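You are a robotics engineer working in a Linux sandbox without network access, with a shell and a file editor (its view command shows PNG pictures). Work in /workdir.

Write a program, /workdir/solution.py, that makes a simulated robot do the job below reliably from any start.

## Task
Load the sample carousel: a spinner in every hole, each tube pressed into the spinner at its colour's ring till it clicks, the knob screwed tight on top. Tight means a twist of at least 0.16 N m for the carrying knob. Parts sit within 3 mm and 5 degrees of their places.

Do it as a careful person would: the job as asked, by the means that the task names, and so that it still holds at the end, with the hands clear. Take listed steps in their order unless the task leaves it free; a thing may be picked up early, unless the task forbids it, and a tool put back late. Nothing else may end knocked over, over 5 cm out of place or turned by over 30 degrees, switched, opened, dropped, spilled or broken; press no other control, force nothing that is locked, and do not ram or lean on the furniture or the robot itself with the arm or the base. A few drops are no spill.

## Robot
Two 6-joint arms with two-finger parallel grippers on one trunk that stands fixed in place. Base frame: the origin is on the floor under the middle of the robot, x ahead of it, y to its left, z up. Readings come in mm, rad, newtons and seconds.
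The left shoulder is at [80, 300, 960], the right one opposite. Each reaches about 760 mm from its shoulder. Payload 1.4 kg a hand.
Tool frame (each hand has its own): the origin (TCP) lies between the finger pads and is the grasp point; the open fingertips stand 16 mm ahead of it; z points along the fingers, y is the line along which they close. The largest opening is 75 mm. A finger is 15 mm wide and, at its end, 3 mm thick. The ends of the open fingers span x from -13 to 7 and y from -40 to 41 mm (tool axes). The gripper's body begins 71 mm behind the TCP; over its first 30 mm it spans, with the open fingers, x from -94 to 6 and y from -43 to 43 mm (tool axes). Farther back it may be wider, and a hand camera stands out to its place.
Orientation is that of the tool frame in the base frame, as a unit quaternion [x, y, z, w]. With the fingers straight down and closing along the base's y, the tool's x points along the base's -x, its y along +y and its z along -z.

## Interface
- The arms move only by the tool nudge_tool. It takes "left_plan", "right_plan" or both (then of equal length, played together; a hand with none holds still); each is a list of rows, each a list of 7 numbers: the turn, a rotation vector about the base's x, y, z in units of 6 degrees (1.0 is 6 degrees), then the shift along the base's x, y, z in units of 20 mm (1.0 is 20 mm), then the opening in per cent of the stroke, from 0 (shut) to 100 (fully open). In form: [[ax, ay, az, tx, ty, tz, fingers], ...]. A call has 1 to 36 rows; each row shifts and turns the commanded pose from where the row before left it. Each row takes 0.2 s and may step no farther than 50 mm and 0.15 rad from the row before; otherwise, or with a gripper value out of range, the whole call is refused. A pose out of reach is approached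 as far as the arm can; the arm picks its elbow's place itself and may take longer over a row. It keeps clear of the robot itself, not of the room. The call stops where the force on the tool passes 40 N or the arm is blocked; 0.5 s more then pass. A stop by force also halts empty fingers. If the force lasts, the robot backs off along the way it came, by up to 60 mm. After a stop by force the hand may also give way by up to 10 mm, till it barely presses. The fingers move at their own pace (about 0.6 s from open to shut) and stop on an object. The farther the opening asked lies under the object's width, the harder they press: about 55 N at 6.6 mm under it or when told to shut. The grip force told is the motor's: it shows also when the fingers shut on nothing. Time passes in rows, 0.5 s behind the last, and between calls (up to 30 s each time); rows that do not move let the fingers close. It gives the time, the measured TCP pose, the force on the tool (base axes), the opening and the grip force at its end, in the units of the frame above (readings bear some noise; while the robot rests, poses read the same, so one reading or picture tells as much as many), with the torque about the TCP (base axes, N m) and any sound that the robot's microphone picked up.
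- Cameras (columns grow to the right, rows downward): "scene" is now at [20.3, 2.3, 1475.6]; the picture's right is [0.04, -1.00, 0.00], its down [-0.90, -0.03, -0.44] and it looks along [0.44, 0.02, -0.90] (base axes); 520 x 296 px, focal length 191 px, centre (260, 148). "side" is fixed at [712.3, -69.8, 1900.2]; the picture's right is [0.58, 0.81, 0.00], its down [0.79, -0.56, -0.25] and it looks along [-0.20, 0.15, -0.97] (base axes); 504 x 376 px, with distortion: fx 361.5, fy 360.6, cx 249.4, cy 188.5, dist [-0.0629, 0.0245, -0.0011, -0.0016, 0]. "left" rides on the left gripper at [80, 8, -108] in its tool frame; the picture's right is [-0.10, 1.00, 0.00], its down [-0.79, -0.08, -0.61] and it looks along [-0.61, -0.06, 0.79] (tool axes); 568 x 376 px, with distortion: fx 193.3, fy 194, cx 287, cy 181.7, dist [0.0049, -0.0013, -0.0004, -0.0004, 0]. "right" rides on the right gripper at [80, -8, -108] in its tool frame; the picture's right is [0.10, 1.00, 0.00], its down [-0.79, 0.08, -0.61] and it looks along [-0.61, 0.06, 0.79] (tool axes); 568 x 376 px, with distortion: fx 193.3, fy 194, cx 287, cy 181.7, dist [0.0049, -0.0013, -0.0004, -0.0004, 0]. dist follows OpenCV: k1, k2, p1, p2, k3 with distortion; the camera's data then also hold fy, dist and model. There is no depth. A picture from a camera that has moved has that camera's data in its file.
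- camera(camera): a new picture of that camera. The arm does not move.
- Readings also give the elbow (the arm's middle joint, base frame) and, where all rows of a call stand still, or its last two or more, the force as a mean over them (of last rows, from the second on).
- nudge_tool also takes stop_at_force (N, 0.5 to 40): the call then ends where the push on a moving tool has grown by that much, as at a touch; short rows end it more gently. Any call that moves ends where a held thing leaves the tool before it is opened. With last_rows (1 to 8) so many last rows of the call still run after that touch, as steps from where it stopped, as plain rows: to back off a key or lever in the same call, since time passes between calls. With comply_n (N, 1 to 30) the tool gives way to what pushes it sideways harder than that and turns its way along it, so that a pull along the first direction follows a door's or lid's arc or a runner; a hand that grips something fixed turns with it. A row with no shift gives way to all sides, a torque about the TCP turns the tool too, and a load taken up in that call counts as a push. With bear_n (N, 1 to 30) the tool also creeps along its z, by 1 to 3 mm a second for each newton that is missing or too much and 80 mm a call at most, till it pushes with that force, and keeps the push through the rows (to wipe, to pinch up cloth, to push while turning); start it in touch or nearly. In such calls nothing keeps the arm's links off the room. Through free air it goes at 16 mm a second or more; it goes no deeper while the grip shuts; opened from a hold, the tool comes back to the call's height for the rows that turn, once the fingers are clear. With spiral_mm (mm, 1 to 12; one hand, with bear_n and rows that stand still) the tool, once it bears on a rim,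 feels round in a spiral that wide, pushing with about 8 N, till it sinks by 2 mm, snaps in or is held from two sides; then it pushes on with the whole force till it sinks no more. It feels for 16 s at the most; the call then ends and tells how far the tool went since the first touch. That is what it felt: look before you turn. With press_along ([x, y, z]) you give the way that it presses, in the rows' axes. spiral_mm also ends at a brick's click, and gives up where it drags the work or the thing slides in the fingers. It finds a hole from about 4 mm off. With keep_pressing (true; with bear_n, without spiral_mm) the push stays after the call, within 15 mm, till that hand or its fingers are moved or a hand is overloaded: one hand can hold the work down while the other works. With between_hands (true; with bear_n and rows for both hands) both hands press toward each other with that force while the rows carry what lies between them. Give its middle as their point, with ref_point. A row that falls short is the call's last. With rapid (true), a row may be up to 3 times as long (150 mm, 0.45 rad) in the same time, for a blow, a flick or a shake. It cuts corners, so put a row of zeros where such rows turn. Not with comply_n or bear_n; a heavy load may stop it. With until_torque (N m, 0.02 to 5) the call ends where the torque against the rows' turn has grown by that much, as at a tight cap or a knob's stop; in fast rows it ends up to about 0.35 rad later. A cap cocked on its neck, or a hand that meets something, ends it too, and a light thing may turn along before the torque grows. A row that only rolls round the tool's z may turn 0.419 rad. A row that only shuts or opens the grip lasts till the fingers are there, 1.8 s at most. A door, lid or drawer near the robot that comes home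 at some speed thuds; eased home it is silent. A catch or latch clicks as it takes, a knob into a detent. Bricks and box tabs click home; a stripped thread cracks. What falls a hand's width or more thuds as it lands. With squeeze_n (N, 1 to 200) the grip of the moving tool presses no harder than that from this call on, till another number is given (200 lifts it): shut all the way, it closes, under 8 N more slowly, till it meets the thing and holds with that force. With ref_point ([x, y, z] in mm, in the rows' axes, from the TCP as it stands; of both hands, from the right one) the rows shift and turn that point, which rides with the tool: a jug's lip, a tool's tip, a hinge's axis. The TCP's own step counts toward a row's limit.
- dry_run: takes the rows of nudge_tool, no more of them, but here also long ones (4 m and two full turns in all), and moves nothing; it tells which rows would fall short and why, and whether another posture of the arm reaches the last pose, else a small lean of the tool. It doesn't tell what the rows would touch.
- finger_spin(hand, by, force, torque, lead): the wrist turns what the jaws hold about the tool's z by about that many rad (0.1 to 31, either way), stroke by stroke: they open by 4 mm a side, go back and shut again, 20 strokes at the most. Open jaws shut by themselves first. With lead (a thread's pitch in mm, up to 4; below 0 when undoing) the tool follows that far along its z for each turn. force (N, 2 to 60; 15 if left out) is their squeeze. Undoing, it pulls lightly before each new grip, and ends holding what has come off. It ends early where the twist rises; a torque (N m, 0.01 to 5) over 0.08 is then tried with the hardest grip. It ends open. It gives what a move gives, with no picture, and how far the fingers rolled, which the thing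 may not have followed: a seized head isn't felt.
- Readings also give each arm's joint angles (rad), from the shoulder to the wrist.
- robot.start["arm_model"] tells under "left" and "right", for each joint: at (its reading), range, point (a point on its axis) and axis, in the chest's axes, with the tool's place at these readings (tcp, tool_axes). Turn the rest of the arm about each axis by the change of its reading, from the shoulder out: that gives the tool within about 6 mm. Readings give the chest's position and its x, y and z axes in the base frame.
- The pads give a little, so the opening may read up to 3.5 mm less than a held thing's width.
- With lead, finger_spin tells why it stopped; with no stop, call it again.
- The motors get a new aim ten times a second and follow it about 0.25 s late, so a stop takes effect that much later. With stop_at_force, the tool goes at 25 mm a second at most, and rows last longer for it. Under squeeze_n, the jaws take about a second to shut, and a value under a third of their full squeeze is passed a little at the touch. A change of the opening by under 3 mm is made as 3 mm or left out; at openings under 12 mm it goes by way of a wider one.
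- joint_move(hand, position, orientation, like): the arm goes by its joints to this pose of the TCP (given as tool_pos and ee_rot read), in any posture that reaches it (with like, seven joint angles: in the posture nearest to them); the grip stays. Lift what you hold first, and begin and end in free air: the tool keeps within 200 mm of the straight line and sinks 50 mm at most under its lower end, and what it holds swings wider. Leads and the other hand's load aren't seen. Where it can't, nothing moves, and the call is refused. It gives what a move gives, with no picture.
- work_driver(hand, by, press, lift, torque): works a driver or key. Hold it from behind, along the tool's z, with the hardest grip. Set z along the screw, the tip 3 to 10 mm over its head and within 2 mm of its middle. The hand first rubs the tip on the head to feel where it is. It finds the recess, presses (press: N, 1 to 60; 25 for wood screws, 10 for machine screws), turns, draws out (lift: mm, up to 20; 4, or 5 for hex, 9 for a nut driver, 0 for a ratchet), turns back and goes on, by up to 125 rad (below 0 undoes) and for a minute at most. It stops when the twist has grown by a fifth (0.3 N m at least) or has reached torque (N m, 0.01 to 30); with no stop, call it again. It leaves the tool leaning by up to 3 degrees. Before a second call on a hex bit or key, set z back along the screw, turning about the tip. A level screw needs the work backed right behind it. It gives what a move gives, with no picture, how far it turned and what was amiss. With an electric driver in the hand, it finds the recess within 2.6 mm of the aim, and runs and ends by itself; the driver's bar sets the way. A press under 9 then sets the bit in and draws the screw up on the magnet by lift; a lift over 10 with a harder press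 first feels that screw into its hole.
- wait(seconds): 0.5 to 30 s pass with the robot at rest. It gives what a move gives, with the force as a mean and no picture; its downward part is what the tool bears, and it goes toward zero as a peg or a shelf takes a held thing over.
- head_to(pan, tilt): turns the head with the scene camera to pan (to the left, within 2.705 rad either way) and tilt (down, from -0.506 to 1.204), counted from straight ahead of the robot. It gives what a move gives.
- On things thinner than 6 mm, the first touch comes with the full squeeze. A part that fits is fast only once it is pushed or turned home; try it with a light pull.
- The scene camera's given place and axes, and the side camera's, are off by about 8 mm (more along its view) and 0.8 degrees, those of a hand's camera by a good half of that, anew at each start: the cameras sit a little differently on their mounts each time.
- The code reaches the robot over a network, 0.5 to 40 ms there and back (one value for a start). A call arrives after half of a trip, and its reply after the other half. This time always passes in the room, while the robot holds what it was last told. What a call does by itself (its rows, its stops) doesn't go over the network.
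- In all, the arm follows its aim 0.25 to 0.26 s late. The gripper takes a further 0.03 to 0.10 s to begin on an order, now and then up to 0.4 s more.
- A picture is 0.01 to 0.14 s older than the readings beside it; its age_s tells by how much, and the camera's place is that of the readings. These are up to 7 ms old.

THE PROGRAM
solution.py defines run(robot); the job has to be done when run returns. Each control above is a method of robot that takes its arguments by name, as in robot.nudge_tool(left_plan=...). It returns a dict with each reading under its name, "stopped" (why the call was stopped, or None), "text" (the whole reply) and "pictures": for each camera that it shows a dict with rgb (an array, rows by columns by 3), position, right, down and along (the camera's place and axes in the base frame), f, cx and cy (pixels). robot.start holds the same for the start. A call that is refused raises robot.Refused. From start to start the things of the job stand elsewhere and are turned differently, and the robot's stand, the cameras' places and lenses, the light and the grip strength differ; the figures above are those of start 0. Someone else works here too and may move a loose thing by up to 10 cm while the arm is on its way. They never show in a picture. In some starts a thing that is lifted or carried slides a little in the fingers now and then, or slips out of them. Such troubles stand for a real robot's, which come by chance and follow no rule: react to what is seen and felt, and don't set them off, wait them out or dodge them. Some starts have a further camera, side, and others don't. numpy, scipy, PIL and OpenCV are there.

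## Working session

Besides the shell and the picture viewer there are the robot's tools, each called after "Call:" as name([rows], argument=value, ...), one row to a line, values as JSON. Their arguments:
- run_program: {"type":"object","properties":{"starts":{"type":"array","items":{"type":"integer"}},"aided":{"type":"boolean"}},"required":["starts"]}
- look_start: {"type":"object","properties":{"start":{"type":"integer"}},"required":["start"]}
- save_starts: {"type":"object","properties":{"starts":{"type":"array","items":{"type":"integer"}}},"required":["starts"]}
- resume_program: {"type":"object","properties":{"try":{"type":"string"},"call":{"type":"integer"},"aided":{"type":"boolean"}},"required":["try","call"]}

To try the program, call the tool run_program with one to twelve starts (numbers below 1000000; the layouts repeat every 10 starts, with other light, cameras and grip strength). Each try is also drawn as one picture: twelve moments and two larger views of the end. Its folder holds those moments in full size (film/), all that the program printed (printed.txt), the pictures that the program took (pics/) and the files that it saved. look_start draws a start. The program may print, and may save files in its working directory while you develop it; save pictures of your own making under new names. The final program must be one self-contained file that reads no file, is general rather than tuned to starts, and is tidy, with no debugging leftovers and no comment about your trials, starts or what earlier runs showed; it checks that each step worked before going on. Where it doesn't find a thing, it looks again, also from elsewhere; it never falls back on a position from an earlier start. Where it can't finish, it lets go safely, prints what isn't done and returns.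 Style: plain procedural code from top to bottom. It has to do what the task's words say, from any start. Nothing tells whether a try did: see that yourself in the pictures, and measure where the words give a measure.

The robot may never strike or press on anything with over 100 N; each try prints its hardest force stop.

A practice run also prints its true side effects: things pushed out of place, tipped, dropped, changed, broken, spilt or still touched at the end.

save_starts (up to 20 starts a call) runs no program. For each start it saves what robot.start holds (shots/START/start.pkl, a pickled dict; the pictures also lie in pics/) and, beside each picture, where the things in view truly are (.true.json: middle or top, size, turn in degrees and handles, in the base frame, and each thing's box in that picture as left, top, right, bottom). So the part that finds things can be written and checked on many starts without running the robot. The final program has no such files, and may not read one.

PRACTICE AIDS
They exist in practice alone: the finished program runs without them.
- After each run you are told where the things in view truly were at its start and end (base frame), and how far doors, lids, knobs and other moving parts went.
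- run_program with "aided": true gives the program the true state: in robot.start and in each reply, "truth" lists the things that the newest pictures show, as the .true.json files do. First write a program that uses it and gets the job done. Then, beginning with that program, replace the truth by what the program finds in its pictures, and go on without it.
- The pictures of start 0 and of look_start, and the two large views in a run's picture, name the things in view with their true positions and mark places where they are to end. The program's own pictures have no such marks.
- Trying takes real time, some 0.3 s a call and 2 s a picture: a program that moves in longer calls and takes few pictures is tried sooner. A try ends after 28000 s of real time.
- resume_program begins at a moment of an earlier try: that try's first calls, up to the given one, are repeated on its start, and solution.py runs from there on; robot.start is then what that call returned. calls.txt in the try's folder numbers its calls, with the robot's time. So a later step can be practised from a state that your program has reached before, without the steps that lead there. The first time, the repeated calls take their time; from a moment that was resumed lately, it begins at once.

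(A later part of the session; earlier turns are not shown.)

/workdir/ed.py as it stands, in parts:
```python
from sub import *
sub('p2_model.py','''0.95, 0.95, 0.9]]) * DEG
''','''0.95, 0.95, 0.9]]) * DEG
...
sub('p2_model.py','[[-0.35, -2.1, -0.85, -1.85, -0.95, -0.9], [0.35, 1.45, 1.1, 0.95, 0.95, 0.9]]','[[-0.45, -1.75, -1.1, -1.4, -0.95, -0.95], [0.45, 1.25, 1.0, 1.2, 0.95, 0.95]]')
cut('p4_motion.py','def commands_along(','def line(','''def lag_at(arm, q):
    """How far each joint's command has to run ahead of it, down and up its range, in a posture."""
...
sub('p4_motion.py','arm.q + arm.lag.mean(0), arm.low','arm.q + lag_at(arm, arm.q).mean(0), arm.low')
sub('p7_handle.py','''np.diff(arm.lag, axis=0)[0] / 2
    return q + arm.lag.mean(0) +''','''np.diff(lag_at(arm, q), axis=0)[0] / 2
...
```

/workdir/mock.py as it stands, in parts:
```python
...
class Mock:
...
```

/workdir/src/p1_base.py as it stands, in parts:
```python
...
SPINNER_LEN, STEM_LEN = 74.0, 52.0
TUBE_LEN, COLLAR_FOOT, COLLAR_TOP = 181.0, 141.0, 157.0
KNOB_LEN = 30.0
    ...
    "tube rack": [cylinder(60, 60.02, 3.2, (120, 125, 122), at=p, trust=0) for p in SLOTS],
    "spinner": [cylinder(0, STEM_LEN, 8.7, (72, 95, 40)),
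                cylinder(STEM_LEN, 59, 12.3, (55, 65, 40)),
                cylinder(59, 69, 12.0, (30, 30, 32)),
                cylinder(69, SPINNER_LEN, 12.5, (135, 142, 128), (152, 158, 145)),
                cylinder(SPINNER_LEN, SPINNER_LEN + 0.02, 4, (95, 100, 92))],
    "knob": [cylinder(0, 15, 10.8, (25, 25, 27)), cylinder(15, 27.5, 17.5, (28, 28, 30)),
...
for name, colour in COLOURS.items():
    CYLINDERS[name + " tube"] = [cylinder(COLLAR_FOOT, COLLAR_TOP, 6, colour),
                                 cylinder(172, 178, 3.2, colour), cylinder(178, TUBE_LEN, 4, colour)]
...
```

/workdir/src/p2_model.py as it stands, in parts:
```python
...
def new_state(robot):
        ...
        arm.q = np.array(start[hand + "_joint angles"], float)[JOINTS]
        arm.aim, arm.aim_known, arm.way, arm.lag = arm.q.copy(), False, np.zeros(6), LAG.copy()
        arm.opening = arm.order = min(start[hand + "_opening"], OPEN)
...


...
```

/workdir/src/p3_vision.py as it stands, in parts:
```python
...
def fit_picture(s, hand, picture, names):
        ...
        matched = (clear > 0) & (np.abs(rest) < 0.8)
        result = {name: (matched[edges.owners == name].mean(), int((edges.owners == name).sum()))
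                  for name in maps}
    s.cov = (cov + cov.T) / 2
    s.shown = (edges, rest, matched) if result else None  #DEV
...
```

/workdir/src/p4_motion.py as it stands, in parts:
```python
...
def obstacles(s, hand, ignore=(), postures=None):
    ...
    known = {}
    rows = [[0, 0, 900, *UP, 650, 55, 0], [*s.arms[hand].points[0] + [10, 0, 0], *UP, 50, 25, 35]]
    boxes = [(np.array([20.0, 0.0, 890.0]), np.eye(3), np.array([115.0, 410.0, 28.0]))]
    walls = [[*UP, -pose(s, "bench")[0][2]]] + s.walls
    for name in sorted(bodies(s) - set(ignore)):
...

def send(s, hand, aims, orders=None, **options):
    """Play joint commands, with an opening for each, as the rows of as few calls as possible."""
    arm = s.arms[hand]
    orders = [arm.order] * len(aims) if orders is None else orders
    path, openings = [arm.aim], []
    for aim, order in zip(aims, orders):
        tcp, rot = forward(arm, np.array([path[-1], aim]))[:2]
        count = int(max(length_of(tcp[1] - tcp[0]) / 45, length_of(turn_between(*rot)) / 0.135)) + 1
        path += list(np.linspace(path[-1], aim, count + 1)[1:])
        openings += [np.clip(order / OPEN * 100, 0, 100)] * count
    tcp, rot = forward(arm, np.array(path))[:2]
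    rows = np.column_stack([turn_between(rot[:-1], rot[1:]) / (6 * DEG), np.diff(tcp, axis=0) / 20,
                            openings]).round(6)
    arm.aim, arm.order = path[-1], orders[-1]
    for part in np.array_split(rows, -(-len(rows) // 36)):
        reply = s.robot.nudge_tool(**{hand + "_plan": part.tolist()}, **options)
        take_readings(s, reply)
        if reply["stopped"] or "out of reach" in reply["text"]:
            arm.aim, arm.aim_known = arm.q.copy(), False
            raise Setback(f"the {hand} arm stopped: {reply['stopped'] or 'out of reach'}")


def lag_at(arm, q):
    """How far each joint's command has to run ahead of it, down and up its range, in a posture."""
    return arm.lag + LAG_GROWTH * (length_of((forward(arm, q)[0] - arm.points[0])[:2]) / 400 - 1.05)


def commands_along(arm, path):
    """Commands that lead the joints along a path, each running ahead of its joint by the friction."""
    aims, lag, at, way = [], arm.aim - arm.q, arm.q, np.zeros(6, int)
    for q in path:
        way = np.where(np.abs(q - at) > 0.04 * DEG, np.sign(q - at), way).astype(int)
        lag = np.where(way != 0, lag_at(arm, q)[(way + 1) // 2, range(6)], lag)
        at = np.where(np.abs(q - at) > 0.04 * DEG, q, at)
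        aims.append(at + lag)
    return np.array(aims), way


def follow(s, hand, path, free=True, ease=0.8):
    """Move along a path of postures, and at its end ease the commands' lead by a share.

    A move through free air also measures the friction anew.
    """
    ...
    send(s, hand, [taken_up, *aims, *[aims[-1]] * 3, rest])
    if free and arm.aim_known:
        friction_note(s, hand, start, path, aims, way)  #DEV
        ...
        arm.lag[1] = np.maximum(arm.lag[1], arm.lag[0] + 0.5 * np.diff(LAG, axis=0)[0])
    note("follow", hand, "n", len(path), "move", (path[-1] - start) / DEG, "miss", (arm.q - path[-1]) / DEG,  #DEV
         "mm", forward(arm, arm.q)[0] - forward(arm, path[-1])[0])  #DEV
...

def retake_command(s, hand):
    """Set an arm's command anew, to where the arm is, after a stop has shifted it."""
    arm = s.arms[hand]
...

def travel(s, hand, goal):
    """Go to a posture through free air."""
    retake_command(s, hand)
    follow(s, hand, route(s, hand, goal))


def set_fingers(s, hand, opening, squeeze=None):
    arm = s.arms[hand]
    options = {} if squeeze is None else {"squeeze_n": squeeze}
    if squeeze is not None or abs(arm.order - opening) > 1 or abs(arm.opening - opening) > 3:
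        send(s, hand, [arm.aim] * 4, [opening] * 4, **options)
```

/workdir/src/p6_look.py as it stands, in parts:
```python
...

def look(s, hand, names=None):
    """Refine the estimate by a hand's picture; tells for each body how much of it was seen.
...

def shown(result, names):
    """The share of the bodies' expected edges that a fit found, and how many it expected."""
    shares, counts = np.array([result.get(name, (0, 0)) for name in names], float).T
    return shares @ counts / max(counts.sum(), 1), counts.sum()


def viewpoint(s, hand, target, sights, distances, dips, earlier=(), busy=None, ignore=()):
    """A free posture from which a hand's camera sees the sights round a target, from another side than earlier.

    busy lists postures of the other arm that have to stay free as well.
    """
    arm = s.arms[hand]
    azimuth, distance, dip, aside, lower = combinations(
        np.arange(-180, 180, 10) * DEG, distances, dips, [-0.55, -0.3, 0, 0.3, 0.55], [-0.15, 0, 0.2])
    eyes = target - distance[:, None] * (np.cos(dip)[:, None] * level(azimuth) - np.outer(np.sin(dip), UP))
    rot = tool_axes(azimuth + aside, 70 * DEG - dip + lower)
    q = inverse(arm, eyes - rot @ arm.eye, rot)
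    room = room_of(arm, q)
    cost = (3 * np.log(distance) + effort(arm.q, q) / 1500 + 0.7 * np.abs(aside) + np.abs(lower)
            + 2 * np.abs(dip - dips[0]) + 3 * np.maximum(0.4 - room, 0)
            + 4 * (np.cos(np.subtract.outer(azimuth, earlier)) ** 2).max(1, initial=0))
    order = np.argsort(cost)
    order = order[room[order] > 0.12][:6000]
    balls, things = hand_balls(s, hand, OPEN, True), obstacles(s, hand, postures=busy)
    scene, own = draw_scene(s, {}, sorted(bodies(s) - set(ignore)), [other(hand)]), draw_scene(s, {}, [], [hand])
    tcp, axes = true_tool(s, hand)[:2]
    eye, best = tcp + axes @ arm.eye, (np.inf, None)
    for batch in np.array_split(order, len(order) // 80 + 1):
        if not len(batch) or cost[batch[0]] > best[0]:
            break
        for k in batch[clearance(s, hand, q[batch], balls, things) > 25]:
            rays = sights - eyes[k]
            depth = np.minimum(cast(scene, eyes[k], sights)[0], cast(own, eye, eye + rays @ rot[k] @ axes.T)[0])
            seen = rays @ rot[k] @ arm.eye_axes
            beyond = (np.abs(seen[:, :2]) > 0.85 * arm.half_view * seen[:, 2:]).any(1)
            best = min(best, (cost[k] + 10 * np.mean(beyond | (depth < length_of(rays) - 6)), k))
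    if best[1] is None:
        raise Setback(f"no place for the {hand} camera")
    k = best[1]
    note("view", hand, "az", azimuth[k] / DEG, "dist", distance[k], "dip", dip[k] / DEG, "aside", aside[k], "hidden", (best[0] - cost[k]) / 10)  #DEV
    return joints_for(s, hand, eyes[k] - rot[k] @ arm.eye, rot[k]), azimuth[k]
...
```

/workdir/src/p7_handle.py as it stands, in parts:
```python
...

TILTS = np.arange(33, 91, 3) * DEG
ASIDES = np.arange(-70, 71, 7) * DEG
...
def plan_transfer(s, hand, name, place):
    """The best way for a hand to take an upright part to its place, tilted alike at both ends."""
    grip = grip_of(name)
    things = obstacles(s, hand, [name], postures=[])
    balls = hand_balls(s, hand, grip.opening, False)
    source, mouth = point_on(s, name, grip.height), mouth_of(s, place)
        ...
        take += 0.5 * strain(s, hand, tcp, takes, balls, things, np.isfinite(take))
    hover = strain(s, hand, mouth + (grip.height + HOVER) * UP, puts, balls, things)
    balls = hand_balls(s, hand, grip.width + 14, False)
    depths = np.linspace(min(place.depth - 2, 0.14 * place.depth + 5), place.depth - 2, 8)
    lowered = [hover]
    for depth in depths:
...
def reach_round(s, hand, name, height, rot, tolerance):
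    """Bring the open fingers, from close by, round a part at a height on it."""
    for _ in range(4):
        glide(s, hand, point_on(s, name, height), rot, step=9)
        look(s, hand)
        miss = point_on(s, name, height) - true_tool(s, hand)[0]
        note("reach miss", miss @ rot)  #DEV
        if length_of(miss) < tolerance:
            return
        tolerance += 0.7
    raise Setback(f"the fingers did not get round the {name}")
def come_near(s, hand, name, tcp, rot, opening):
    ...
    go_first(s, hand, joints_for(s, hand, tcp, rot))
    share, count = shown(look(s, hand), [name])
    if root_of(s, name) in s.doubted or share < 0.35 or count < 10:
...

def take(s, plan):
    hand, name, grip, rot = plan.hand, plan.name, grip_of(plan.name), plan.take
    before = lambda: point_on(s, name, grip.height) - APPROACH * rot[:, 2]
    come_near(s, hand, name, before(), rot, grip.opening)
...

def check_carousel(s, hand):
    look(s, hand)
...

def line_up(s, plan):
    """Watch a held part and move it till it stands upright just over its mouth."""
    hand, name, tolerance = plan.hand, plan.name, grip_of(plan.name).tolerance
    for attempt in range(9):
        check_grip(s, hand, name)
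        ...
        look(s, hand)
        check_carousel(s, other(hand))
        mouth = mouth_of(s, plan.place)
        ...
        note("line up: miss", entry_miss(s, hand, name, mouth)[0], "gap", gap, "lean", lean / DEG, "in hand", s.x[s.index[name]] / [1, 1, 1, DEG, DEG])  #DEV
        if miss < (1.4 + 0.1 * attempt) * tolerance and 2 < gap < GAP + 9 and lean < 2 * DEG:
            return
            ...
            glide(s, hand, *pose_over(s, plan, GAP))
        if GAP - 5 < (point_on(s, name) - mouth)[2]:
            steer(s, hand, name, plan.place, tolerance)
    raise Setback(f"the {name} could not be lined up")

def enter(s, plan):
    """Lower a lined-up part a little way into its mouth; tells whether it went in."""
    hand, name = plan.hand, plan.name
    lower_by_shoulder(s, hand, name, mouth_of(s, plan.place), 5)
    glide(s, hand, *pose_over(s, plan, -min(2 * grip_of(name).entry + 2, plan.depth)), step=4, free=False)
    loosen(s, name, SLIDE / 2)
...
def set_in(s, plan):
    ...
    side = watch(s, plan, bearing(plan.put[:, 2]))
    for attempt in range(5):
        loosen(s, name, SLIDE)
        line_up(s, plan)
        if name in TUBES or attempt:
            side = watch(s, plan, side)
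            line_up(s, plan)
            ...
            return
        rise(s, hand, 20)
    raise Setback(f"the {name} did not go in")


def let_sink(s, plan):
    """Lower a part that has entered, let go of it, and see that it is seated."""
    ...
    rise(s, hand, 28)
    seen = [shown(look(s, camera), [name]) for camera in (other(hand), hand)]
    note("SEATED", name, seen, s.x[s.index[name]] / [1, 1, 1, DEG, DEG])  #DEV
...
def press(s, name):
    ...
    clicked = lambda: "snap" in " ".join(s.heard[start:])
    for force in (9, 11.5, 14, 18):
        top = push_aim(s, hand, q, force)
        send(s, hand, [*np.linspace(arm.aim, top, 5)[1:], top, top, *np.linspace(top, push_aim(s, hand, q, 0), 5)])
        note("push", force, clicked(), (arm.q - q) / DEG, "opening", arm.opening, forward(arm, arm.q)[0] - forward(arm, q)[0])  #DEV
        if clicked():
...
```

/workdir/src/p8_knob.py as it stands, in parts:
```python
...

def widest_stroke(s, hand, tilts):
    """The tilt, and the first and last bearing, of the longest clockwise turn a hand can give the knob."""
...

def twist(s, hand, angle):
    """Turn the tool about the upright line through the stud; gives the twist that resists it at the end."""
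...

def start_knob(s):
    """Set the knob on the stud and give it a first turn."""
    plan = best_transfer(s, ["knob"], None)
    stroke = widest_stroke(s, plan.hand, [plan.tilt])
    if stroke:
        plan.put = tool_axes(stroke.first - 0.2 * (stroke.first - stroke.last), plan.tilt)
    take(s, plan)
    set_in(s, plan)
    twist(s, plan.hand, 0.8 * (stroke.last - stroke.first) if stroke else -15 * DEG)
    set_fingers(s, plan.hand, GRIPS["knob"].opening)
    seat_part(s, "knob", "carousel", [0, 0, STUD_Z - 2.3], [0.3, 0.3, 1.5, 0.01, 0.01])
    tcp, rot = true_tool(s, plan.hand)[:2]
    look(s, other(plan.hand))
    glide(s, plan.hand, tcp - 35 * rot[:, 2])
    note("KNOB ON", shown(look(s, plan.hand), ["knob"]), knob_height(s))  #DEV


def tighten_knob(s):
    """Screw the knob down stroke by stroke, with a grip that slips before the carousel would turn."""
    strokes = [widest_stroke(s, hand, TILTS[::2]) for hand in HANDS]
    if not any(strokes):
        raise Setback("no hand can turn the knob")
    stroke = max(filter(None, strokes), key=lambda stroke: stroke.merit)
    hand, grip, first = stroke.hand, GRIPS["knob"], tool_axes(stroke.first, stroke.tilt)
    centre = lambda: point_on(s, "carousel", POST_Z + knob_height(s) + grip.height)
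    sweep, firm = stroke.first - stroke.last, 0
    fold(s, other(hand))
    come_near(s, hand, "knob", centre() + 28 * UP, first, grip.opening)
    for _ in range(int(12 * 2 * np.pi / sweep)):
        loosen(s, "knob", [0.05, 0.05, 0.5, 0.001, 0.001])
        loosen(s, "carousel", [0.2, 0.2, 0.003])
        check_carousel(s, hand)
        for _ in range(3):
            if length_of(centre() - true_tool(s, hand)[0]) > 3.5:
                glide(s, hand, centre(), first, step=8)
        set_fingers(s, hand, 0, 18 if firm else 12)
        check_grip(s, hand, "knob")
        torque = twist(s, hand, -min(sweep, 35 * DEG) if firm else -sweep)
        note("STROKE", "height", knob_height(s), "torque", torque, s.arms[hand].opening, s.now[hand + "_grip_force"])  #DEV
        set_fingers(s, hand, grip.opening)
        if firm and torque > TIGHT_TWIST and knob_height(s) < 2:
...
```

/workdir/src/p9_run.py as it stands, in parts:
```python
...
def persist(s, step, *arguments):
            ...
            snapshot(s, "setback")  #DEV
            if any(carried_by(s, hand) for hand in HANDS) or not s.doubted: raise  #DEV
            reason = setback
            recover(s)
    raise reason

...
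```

```bash
cd /workdir; cat > /tmp/e.py <<'E'
from sub import *
# shapes
sub('p1_base.py','181.0, 141.0, 157.0','181.0, 142.0, 158.0')
sub('p1_base.py','''cylinder(0, STEM_LEN, 8.7, (72, 95, 40)),
                cylinder(STEM_LEN, 59, 12.3, (55, 65, 40)),
                cylinder(59, 69, 12.0, (30, 30, 32)),''','''cylinder(0, STEM_LEN, 8.5, (85, 115, 55)),
                cylinder(STEM_LEN - 0.5, 59, 12.1, (55, 65, 40)),
                cylinder(59, 69, 11.8, (30, 30, 32)),''')
sub('p1_base.py','4, (95, 100, 92))]','4, (95, 100, 92), trust=0.3)]')
sub('p1_base.py','cylinder(COLLAR_FOOT, COLLAR_TOP, 6, colour)','cylinder(COLLAR_FOOT, COLLAR_TOP, 5.7, colour)')
# shares
sub('p3_vision.py','''        result = {name: (matched[edges.owners == name].mean(), int((edges.owners == name).sum()))
                  for name in maps}
''','''        expected = {name: matched[(edges.owners == name) & (matched | ~edges.either)] for name in maps}
        result = {name: (found.mean(), len(found)) for name, found in expected.items() if len(found)}
''')
# the robot's own body
cut('p4_motion.py','    rows = [[0, 0, 900','    walls = [[','''    rows = [[0, 0, 700, *UP, 850, 55, 0], [*s.arms[hand].points[0] + [10, 0, -50], *UP, 100, 25, 35]]
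    boxes = [(np.array([62.0, 0.0, 832.0]), np.eye(3), np.array([122.0, 428.0, 35.0]))]
''')
cut('p4_motion.py','def send(','def lag_at','''def send(s, hand, aims, orders=None, **options):
    """Play joint commands, with an opening for each, as the rows of as few calls as possible."""
    arm = s.arms[hand]
    orders = [arm.order] * len(aims) if orders is None else orders
    path, openings = [arm.aim], []
    for aim, order in zip(aims, orders):
        tcp, rot = forward(arm, np.array([path[-1], aim]))[:2]
        count = int(max(length_of(tcp[1] - tcp[0]) / 45, length_of(turn_between(*rot)) / 0.135)) + 1
        path += list(np.linspace(path[-1], aim, count + 1)[1:])
        openings += [np.clip(order / OPEN * 100, 0, 100)] * count
    tcp, rot = forward(arm, np.array(path))[:2]
    rows = np.column_stack([turn_between(rot[:-1], rot[1:]) / (6 * DEG), np.diff(tcp, axis=0) / 20,
                            openings]).round(6)
    arm.aim, arm.order, fell_short = path[-1], orders[-1], False
    for part in np.array_split(rows, -(-len(rows) // 36)):
        reply = s.robot.nudge_tool(**{hand + "_plan": part.tolist()}, **options)
        take_readings(s, reply)
        arm.calls += 1
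        fell_short |= "out of reach" in reply["text"]
        if reply["stopped"]:
            retake_command(s, hand)
            raise Setback(f"the {hand} arm stopped: {reply['stopped']}")
    if fell_short:
        retake_command(s, hand)


def retake_command(s, hand):
    """Set an arm's command anew, to where the arm is: stops shift it, and the rows' errors add up."""
    arm = s.arms[hand]
    arm.aim = np.clip(arm.q + lag_at(arm, arm.q).mean(0), arm.low - 0.05, arm.high - 0.02)
    tcp, rot = forward(arm, arm.aim)[:2]
    try:
        take_readings(s, s.robot.joint_move(hand=hand, position=tcp.tolist(), like=np.insert(arm.aim, 2, 0).tolist(),
                                            orientation=Rotation.from_matrix(rot).as_quat().tolist()))
        arm.calls = 0
    except s.robot.Refused as refusal:  #DEV
        note("REFUSED", refusal)  #DEV
        arm.calls = np.inf  #DEV
    except s.robot.Refused:
        arm.calls = np.inf


''')
cut('p4_motion.py','''    if free and arm.aim_known:''','    note("follow"','''    if free and length_of(s.now[hand + "_ft_force"]) > 14:
        back = np.vstack([start, path])[::-1]
        send(s, hand, back[:np.searchsorted(np.cumsum(effort(back[:-1], back[1:])), 50) + 2])
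        raise Setback(f"the {hand} hand met something")
    if free and 0 < arm.calls < np.inf and arm.q[2] > 52 * DEG:
        friction_note(s, hand, start, path, aims, way)  #DEV
        side = (way + 1) // 2, range(6)
        arm.lag[side] += 0.3 * np.clip(aims[-1] - arm.q - lag[side], -DEG, DEG) * (way != 0)
        arm.lag = np.clip(arm.lag, LAG - 0.6 * np.abs(LAG), LAG + 0.6 * np.abs(LAG))
''')
cut('p4_motion.py','def retake_command(s, hand):\n    """Set an arm\'s command anew, to where the arm is, after','def set_fingers','''def travel(s, hand, goal):
    """Go to a posture through free air."""
    arm = s.arms[hand]
    for _ in range(2):
        if arm.calls > 8:
            retake_command(s, hand)
        follow(s, hand, route(s, hand, goal))
        if effort(arm.q, goal) < 45:
            return
    raise Setback(f"the {hand} arm fell short of its goal")


''')
sub('p4_motion.py','''    A move through free air also measures the friction anew.''','''    A move through free air also measures the friction anew, and backs off if it ends in a touch.''')
sub('p2_model.py','arm.aim, arm.aim_known, arm.way, arm.lag = arm.q.copy(), False, np.zeros(6), LAG.copy()','arm.aim, arm.calls, arm.way, arm.lag = arm.q.copy(), np.inf, np.zeros(6), LAG.copy()')
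# looking
cut('p6_look.py','def look(','def viewpoint','''def shown(result, names):
    """The share of the bodies' expected edges that a fit found, and how many it expected."""
    shares, counts = np.array([result.get(name, (0, 0)) for name in names], float).T
    return shares @ counts / max(counts.sum(), 1), counts.sum()


def absent(s, result, root):
    share, count = shown(result, carried_by(s, root))
    return share < 0.25 and count > 45


def look(s, hand, names=None):
    """Refine the estimate by a hand's picture; tells for each body how much of it was seen.

    A stand, or a part on the bench, that fails to show where it should is doubted and left out.
    """
    picture, names = photograph(s, hand), sorted(bodies(s)) if names is None else names
    before = s.x.copy(), s.cov.copy()
    result = fit_picture(s, hand, picture, names)
    roots = {root: shown(result, carried_by(s, root)) for root in {root_of(s, n) for n in names} - set(HANDS)}
    missing = {root for root in roots if absent(s, result, root)}
    s.doubted = (s.doubted | missing) - {root for root, (share, count) in roots.items() if share > 0.5 and count > 45}
    if missing:
        s.x, s.cov = before
        result.update(fit_picture(s, hand, picture, [name for name in names if root_of(s, name) not in missing]))
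    for name in TUBES:
        if name in s.parts and s.parts[name].on in HANDS:
            result["glass"] = 1.0, fit_glass(s, hand, picture, name)
    note("look", hand, brief(result), "ROOTS", brief(roots), "MISSING %s" % missing if missing else "")  #DEV
    return result


def expect(s, hand, name):
    """Look, and make sure that a body, or the stand that carries it, has not been moved."""
    result = look(s, hand)
    if absent(s, result, root_of(s, name)):
        raise Setback(f"the {root_of(s, name)} is not where it was")
    return result


''')
# handling
sub('p7_handle.py','TILTS = np.arange(33, 91, 3) * DEG','TILTS = np.r_[12:33:7, 33:91:3] * DEG')
sub('p7_handle.py','''    hover = strain(s, hand, mouth + (grip.height + HOVER) * UP, puts, balls, things)
''','''    hover = strain(s, hand, mouth + (grip.height + HOVER) * UP, puts, balls, things)
    elbow = joints_for(s, hand, np.tile(mouth + (grip.height + 5) * UP, (len(puts), 1)), puts)[:, 2]
    hover += np.maximum((52 * DEG - elbow) / (10 * DEG), 0) ** 2
''')
sub('p7_handle.py','''    """The best way for a hand to take an upright part to its place, tilted alike at both ends."""''','''    """The best way for a hand to take an upright part to its place, tilted alike at both ends.

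    A nearly straight elbow at the mouth is shunned, as it makes the arm's small moves erratic.
    """''')
sub('p7_handle.py','''        look(s, hand)
        miss = point_on(s, name, height)''','''        expect(s, hand, name)
        miss = point_on(s, name, height)''')
cut('p7_handle.py','''    share, count = shown(look(s, hand), [name])''','\n\ndef take','''    expect(s, hand, name)
''')
cut('p7_handle.py','def check_carousel','def line_up','')
sub('p7_handle.py','check_carousel(s, other(hand))','expect(s, other(hand), "carousel")')
sub('p7_handle.py','''        if length_of(miss) < tolerance:
            break
        aim[3:5]''','''        if length_of(miss) < tolerance or (point_on(s, name) - mouth_of(s, place))[2] < GAP - 7:
            break
        aim[3:5]''')
sub('p7_handle.py','''        if GAP - 5 < (point_on(s, name) - mouth)[2]:
            steer(s, hand, name, plan.place, tolerance)
''','''        steer(s, hand, name, plan.place, tolerance)
''')
sub('p7_handle.py','for attempt in range(9):','for attempt in range(14):')
sub('p7_handle.py','(1.4 + 0.1 * attempt)','(1.4 + 0.07 * attempt)')
sub('p7_handle.py','''    hand, name = plan.hand, plan.name
    lower_by_shoulder(s, hand, name, mouth_of(s, plan.place), 5)
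''','''    hand, name, mouth = plan.hand, plan.name, mouth_of(s, plan.place)
    for _ in range(3):
        lower_by_shoulder(s, hand, name, mouth, 5)
        note("lowered to", point_on(s, name) - mouth, entry_miss(s, hand, name, mouth)[0], s.arms[hand].q[2] / DEG)  #DEV
        if (point_on(s, name) - mouth)[2] < -1:
            break
        if length_of(entry_miss(s, hand, name, mouth)[0]) > 3 * grip_of(name).tolerance:
            return False
''')
sub('p7_handle.py','''    for attempt in range(5):
        loosen(s, name, SLIDE)''','''    for attempt in range(8):
        loosen(s, name, SLIDE)''')
sub('p7_handle.py','''        if name in TUBES or attempt:
''','''        if attempt % 2 != (name in TUBES):
''')
sub('p7_handle.py','''        rise(s, hand, 20)
''','''        rise(s, hand, max(GAP - (point_on(s, name) - mouth_of(s, plan.place))[2], 8))
''')
cut('p7_handle.py','    for force in (9, 11.5','''        note("push"''','''    for force in (11.5, 14, 17, 21):
        top = push_aim(s, hand, q, force)
        try:
            send(s, hand, [*np.linspace(arm.aim, top, 5)[1:], top, top, *np.linspace(top, push_aim(s, hand, q, 0), 5)])
        except Setback:
            break
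''')
cut('p8_knob.py','def widest_stroke','def twist','''def widest_stroke(s, hand, tilts, heights):
    """The tilt, and the first and last bearing, of a hand's longest clockwise turn at heights over the post."""
    things = obstacles(s, hand, ["knob"], postures=[])
    balls = hand_balls(s, hand, GRIPS["knob"].opening, False)
    post = point_on(s, "carousel", POST_Z)
    bearings = bearing(post - s.arms[hand].points[0]) + np.arange(66, -67, -3) * DEG
    strokes = []
    for tilt in tilts:
        rot = tool_axes(bearings, np.full(len(bearings), tilt))
        free = sum(strain(s, hand, post + height * UP, rot, balls, things) for height in heights) < 1.3
        ends = np.diff(np.r_[0, free, 0]).nonzero()[0].reshape(-1, 2) - [0, 1]
        strokes += [SimpleNamespace(hand=hand, tilt=tilt, first=bearings[a], last=bearings[b],
                                    merit=bearings[a] - bearings[b] - 0.6 * tilt) for a, b in ends]
    return max(strokes, key=lambda stroke: stroke.merit, default=None)


''')
cut('p8_knob.py','def start_knob',None,'''def start_knob(s):
    """Set the knob on the stud and give it a first turn."""
    plan = best_transfer(s, ["knob"], None)
    stroke = widest_stroke(s, plan.hand, [plan.tilt], (25, 66))
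    sweep = 0.75 * (stroke.first - stroke.last) if stroke else 0
    if sweep:
        plan.put = tool_axes(stroke.last + sweep, plan.tilt)
    take(s, plan)
    set_in(s, plan)
    twist(s, plan.hand, -max(sweep, 15 * DEG))
    set_fingers(s, plan.hand, GRIPS["knob"].opening)
    seat_part(s, "knob", "carousel", [0, 0, STUD_Z - 2.3], [0.3, 0.3, 1.5, 0.01, 0.01])
    rise(s, plan.hand, 25)
    check_seat(s, plan.hand, "knob")
    note("KNOB ON", knob_height(s))  #DEV


def tighten_knob(s):
    """Screw the knob down stroke by stroke, with a grip that slips before the carousel would turn."""
    strokes = [widest_stroke(s, hand, TILTS[::2], (20, 50)) for hand in HANDS]
    if not any(strokes):
        raise Setback("no hand can turn the knob")
    stroke = max(filter(None, strokes), key=lambda stroke: stroke.merit)
    hand, grip, first = stroke.hand, GRIPS["knob"], tool_axes(stroke.first, stroke.tilt)
    centre = lambda: point_on(s, "carousel", POST_Z + knob_height(s) + grip.height)
    sweep, firm = stroke.first - stroke.last, False
    note("TIGHTEN", hand, stroke.tilt / DEG, sweep / DEG)  #DEV
    fold(s, other(hand))
    come_near(s, hand, "knob", point_on(s, "carousel", POST_Z + 58), first, grip.opening)
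    for _ in range(int(12 * 2 * np.pi / sweep)):
        loosen(s, "knob", [0.05, 0.05, 0.5, 0.001, 0.001])
        loosen(s, "carousel", [0.2, 0.2, 0.003])
        expect(s, hand, "knob")
        for _ in range(3):
            if length_of(centre() - true_tool(s, hand)[0]) > 3.5:
                glide(s, hand, centre(), first, step=8)
        set_fingers(s, hand, 0, 18 if firm else 12)
        check_grip(s, hand, "knob")
        torque = twist(s, hand, -min(sweep, 35 * DEG) if firm else -sweep)
        note("STROKE", "height", knob_height(s), "torque", torque, s.arms[hand].opening, s.now[hand + "_grip_force"])  #DEV
        set_fingers(s, hand, grip.opening)
        if firm and torque > TIGHT_TWIST and knob_height(s) < 2:
            rise(s, hand, 30)
            return
        firm = torque > 0.18
        if s.arms[hand].calls > 8:
            retake_command(s, hand)
        gone = wrap(stroke.first - bearing(true_tool(s, hand)[1][:, 2]))
        bearings = stroke.first - gone * np.linspace(1, 0, int(abs(gone) / (8 * DEG)) + 2)[1:]
        follow(s, hand, joints_for(s, hand, centre(), tool_axes(bearings, np.full(len(bearings), stroke.tilt))))
    raise Setback("the knob did not come tight")
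''')
cut('p7_handle.py','''    seen = [shown(look''','\n\n# ----','''    check_seat(s, hand, name)
''')
sub('p7_handle.py','def let_sink','''def check_seat(s, hand, name):
    """Make sure with both hands' cameras that a part which a hand has let go sits in its place."""
    seen = [shown(look(s, camera), [name]) for camera in (other(hand), hand)]
    note("SEATED", name, np.array(seen).ravel(), s.x[s.index[name]] / [1, 1, 1, DEG, DEG])  #DEV
    if max(share * count for share, count in seen) < 8:
        note("SEAT DOUBT", name)  #DEV


def let_sink''')
sub('p9_run.py','''    for _ in range(4):
        try:
            return step''','''    for _ in range(4):
        try:
            recover(s)
            return step''')
sub('p9_run.py','''            if any(carried_by(s, hand) for hand in HANDS) or not s.doubted: raise  #DEV
            reason = setback
            recover(s)
''','''            if any(carried_by(s, hand) for hand in HANDS): raise  #DEV
            reason = setback
''')
E
python /tmp/e.py; grep -n aim_known src/*.py mock.py t5.py; cat t5.py
```

```text
from dev import *
M=loadsrc()
TR={0:((583,21,157),(503,269,106),(446,-217,107)),1:((629,33,159),(544,279,99),(470,-234,81)),2:((611,26,159),(446,291,111),(493,-218,84)),3:((571,79,153),(461,318,51),(491,-178,84)),4:((616,48,155),(509,321,111),(488,-251,100)),6:((628,22,162),(482,320,111),(519,-218,84)),7:((589,31,159),(461,300,84),(473,-250,125)),8:((584,59,156),(485,288,100),(433,-212,122)),9:((364,433,200),(200,642,121),(462,172,112))}
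def mk(k):
    st=load(k);s=M.new_state(types.SimpleNamespace(start=st))
    for n,(x,y,a) in zip(M.STANDS,TR[k]): M.put(s,n,[x,y],np.radians(a))
    for i,n in enumerate(M.SPINNERS): M.seat_part(s,n,'spinner rack',[*M.SLOTS[i],6],[.3,.3,.1,.005,.005])
    for i,n in enumerate('white blue orange green yellow purple red black'.split()): M.seat_part(s,n+' tube','tube rack',[*-M.SLOTS[i],6],[.3,.3,.1,.015,.015])
    return s
if __name__=='__main__':
 for k in (map(int,sys.argv[1:])):
    s=mk(k);base=s.arms['left'].points[0];out=[];t=time.time()
    for _ in range(8):
        left=[n for n in M.SPINNERS if s.parts[n].on!='carousel']
        name=min(left,key=lambda n:M.length_of(M.point_on(s,n)-base))
        hole=max((h for h in range(8) if not M.spinner_at(s,h)),key=lambda h:M.length_of(M.point_on(s,'carousel',0,M.HOLES[h])-base))
        pl=M.place_for(s,name,hole);p=M.best_transfer(s,name,pl)
        out.append('%s>%d %s c%.1f t%.0f d%.0f'%(name[-1],hole,p.hand[0],p.cost,p.tilt/M.DEG,p.depth))
        M.seat_part(s,name,pl.on,[*pl.at,pl.mouth],[.4,.4,3,.02,.02],pivot=pl.depth,slot=hole)
    print(k,' | '.join(out),'%.1fs'%(time.time()-t));out=[]
    for c in 'green white yellow blue purple orange red black'.split():
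        name=c+' tube';hole=list(M.COLOURS).index(c);pl=M.place_for(s,name,hole);p=M.best_transfer(s,name,pl)
        out.append('%s %s c%.1f t%.0f d%.0f'%(c,p.hand[0],p.cost,p.tilt/M.DEG,p.depth))
        M.seat_part(s,name,pl.on,[*pl.at,pl.mouth],[.4,.4,3,.02,.02],pivot=pl.depth,slot=hole)
    print(k,' | '.join(out),'%.1fs'%(time.time()-t))
```

```bash
cd /workdir && ls && wc -l src/*.py && ls runs | tail -30 && cat /tmp/f.sh
```

```text
an1.py
an2.py
an3.py
an4.py
ba0.py
ba1.pkl
ba1.py
build.py
dev.py
e1.py
e2.py
e3.py
e4.py
ed.py
explore_lib.py
fitfinger.py
guard.pkl
kin.py
mock.py
pics
runs
shots
solution.py
src
src_bak1
src_bak2
start0
sub.py
t1.py
t10.py
t11.py
t12.py
t13.py
t14.py
t15.py
t16.py
t17.py
t18.py
t19.py
t2.py
t20.py
t21.py
t22.py
t23.py
t24.py
t25.py
t3.py
t4.py
t5.py
t6.py
t7.py
t8.py
t9.py
tools.py
v
vis0.py
x1.py
x2.py
x3.py
x4.py
x5.py
x6.py
x7.py
x8.py
x9.py
   55 src/devhooks.py
  218 src/p1_base.py
  182 src/p2_model.py
  384 src/p3_vision.py
  253 src/p4_motion.py
   83 src/p5_search.py
  253 src/p6_look.py
  382 src/p7_handle.py
   92 src/p8_knob.py
   73 src/p9_run.py
 1975 total
003_start0
004_start0
004_start12
005_start0
006_start0
007_start0
007_start9
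008_start0
008_start9
009_start0
009_start12
010_start0
011_start0
012_start0
013_start0
013_start6
014_start0
014_start6
015_start0
016_start6
017_start6
018_start6
019_start6
020_start20
020_start21
020_start23
020_start26
020_start28
020_start29
021_start26
grep -v -E "follow|look|steer|line up|reach miss|gripped|in hand|SEATED|LOWERED|STROKE|push" $1 | cut -c1-170 | awk '/^Traceback|^  File/ && !/line/ {next} {print}' | tail -${2:-70}
```

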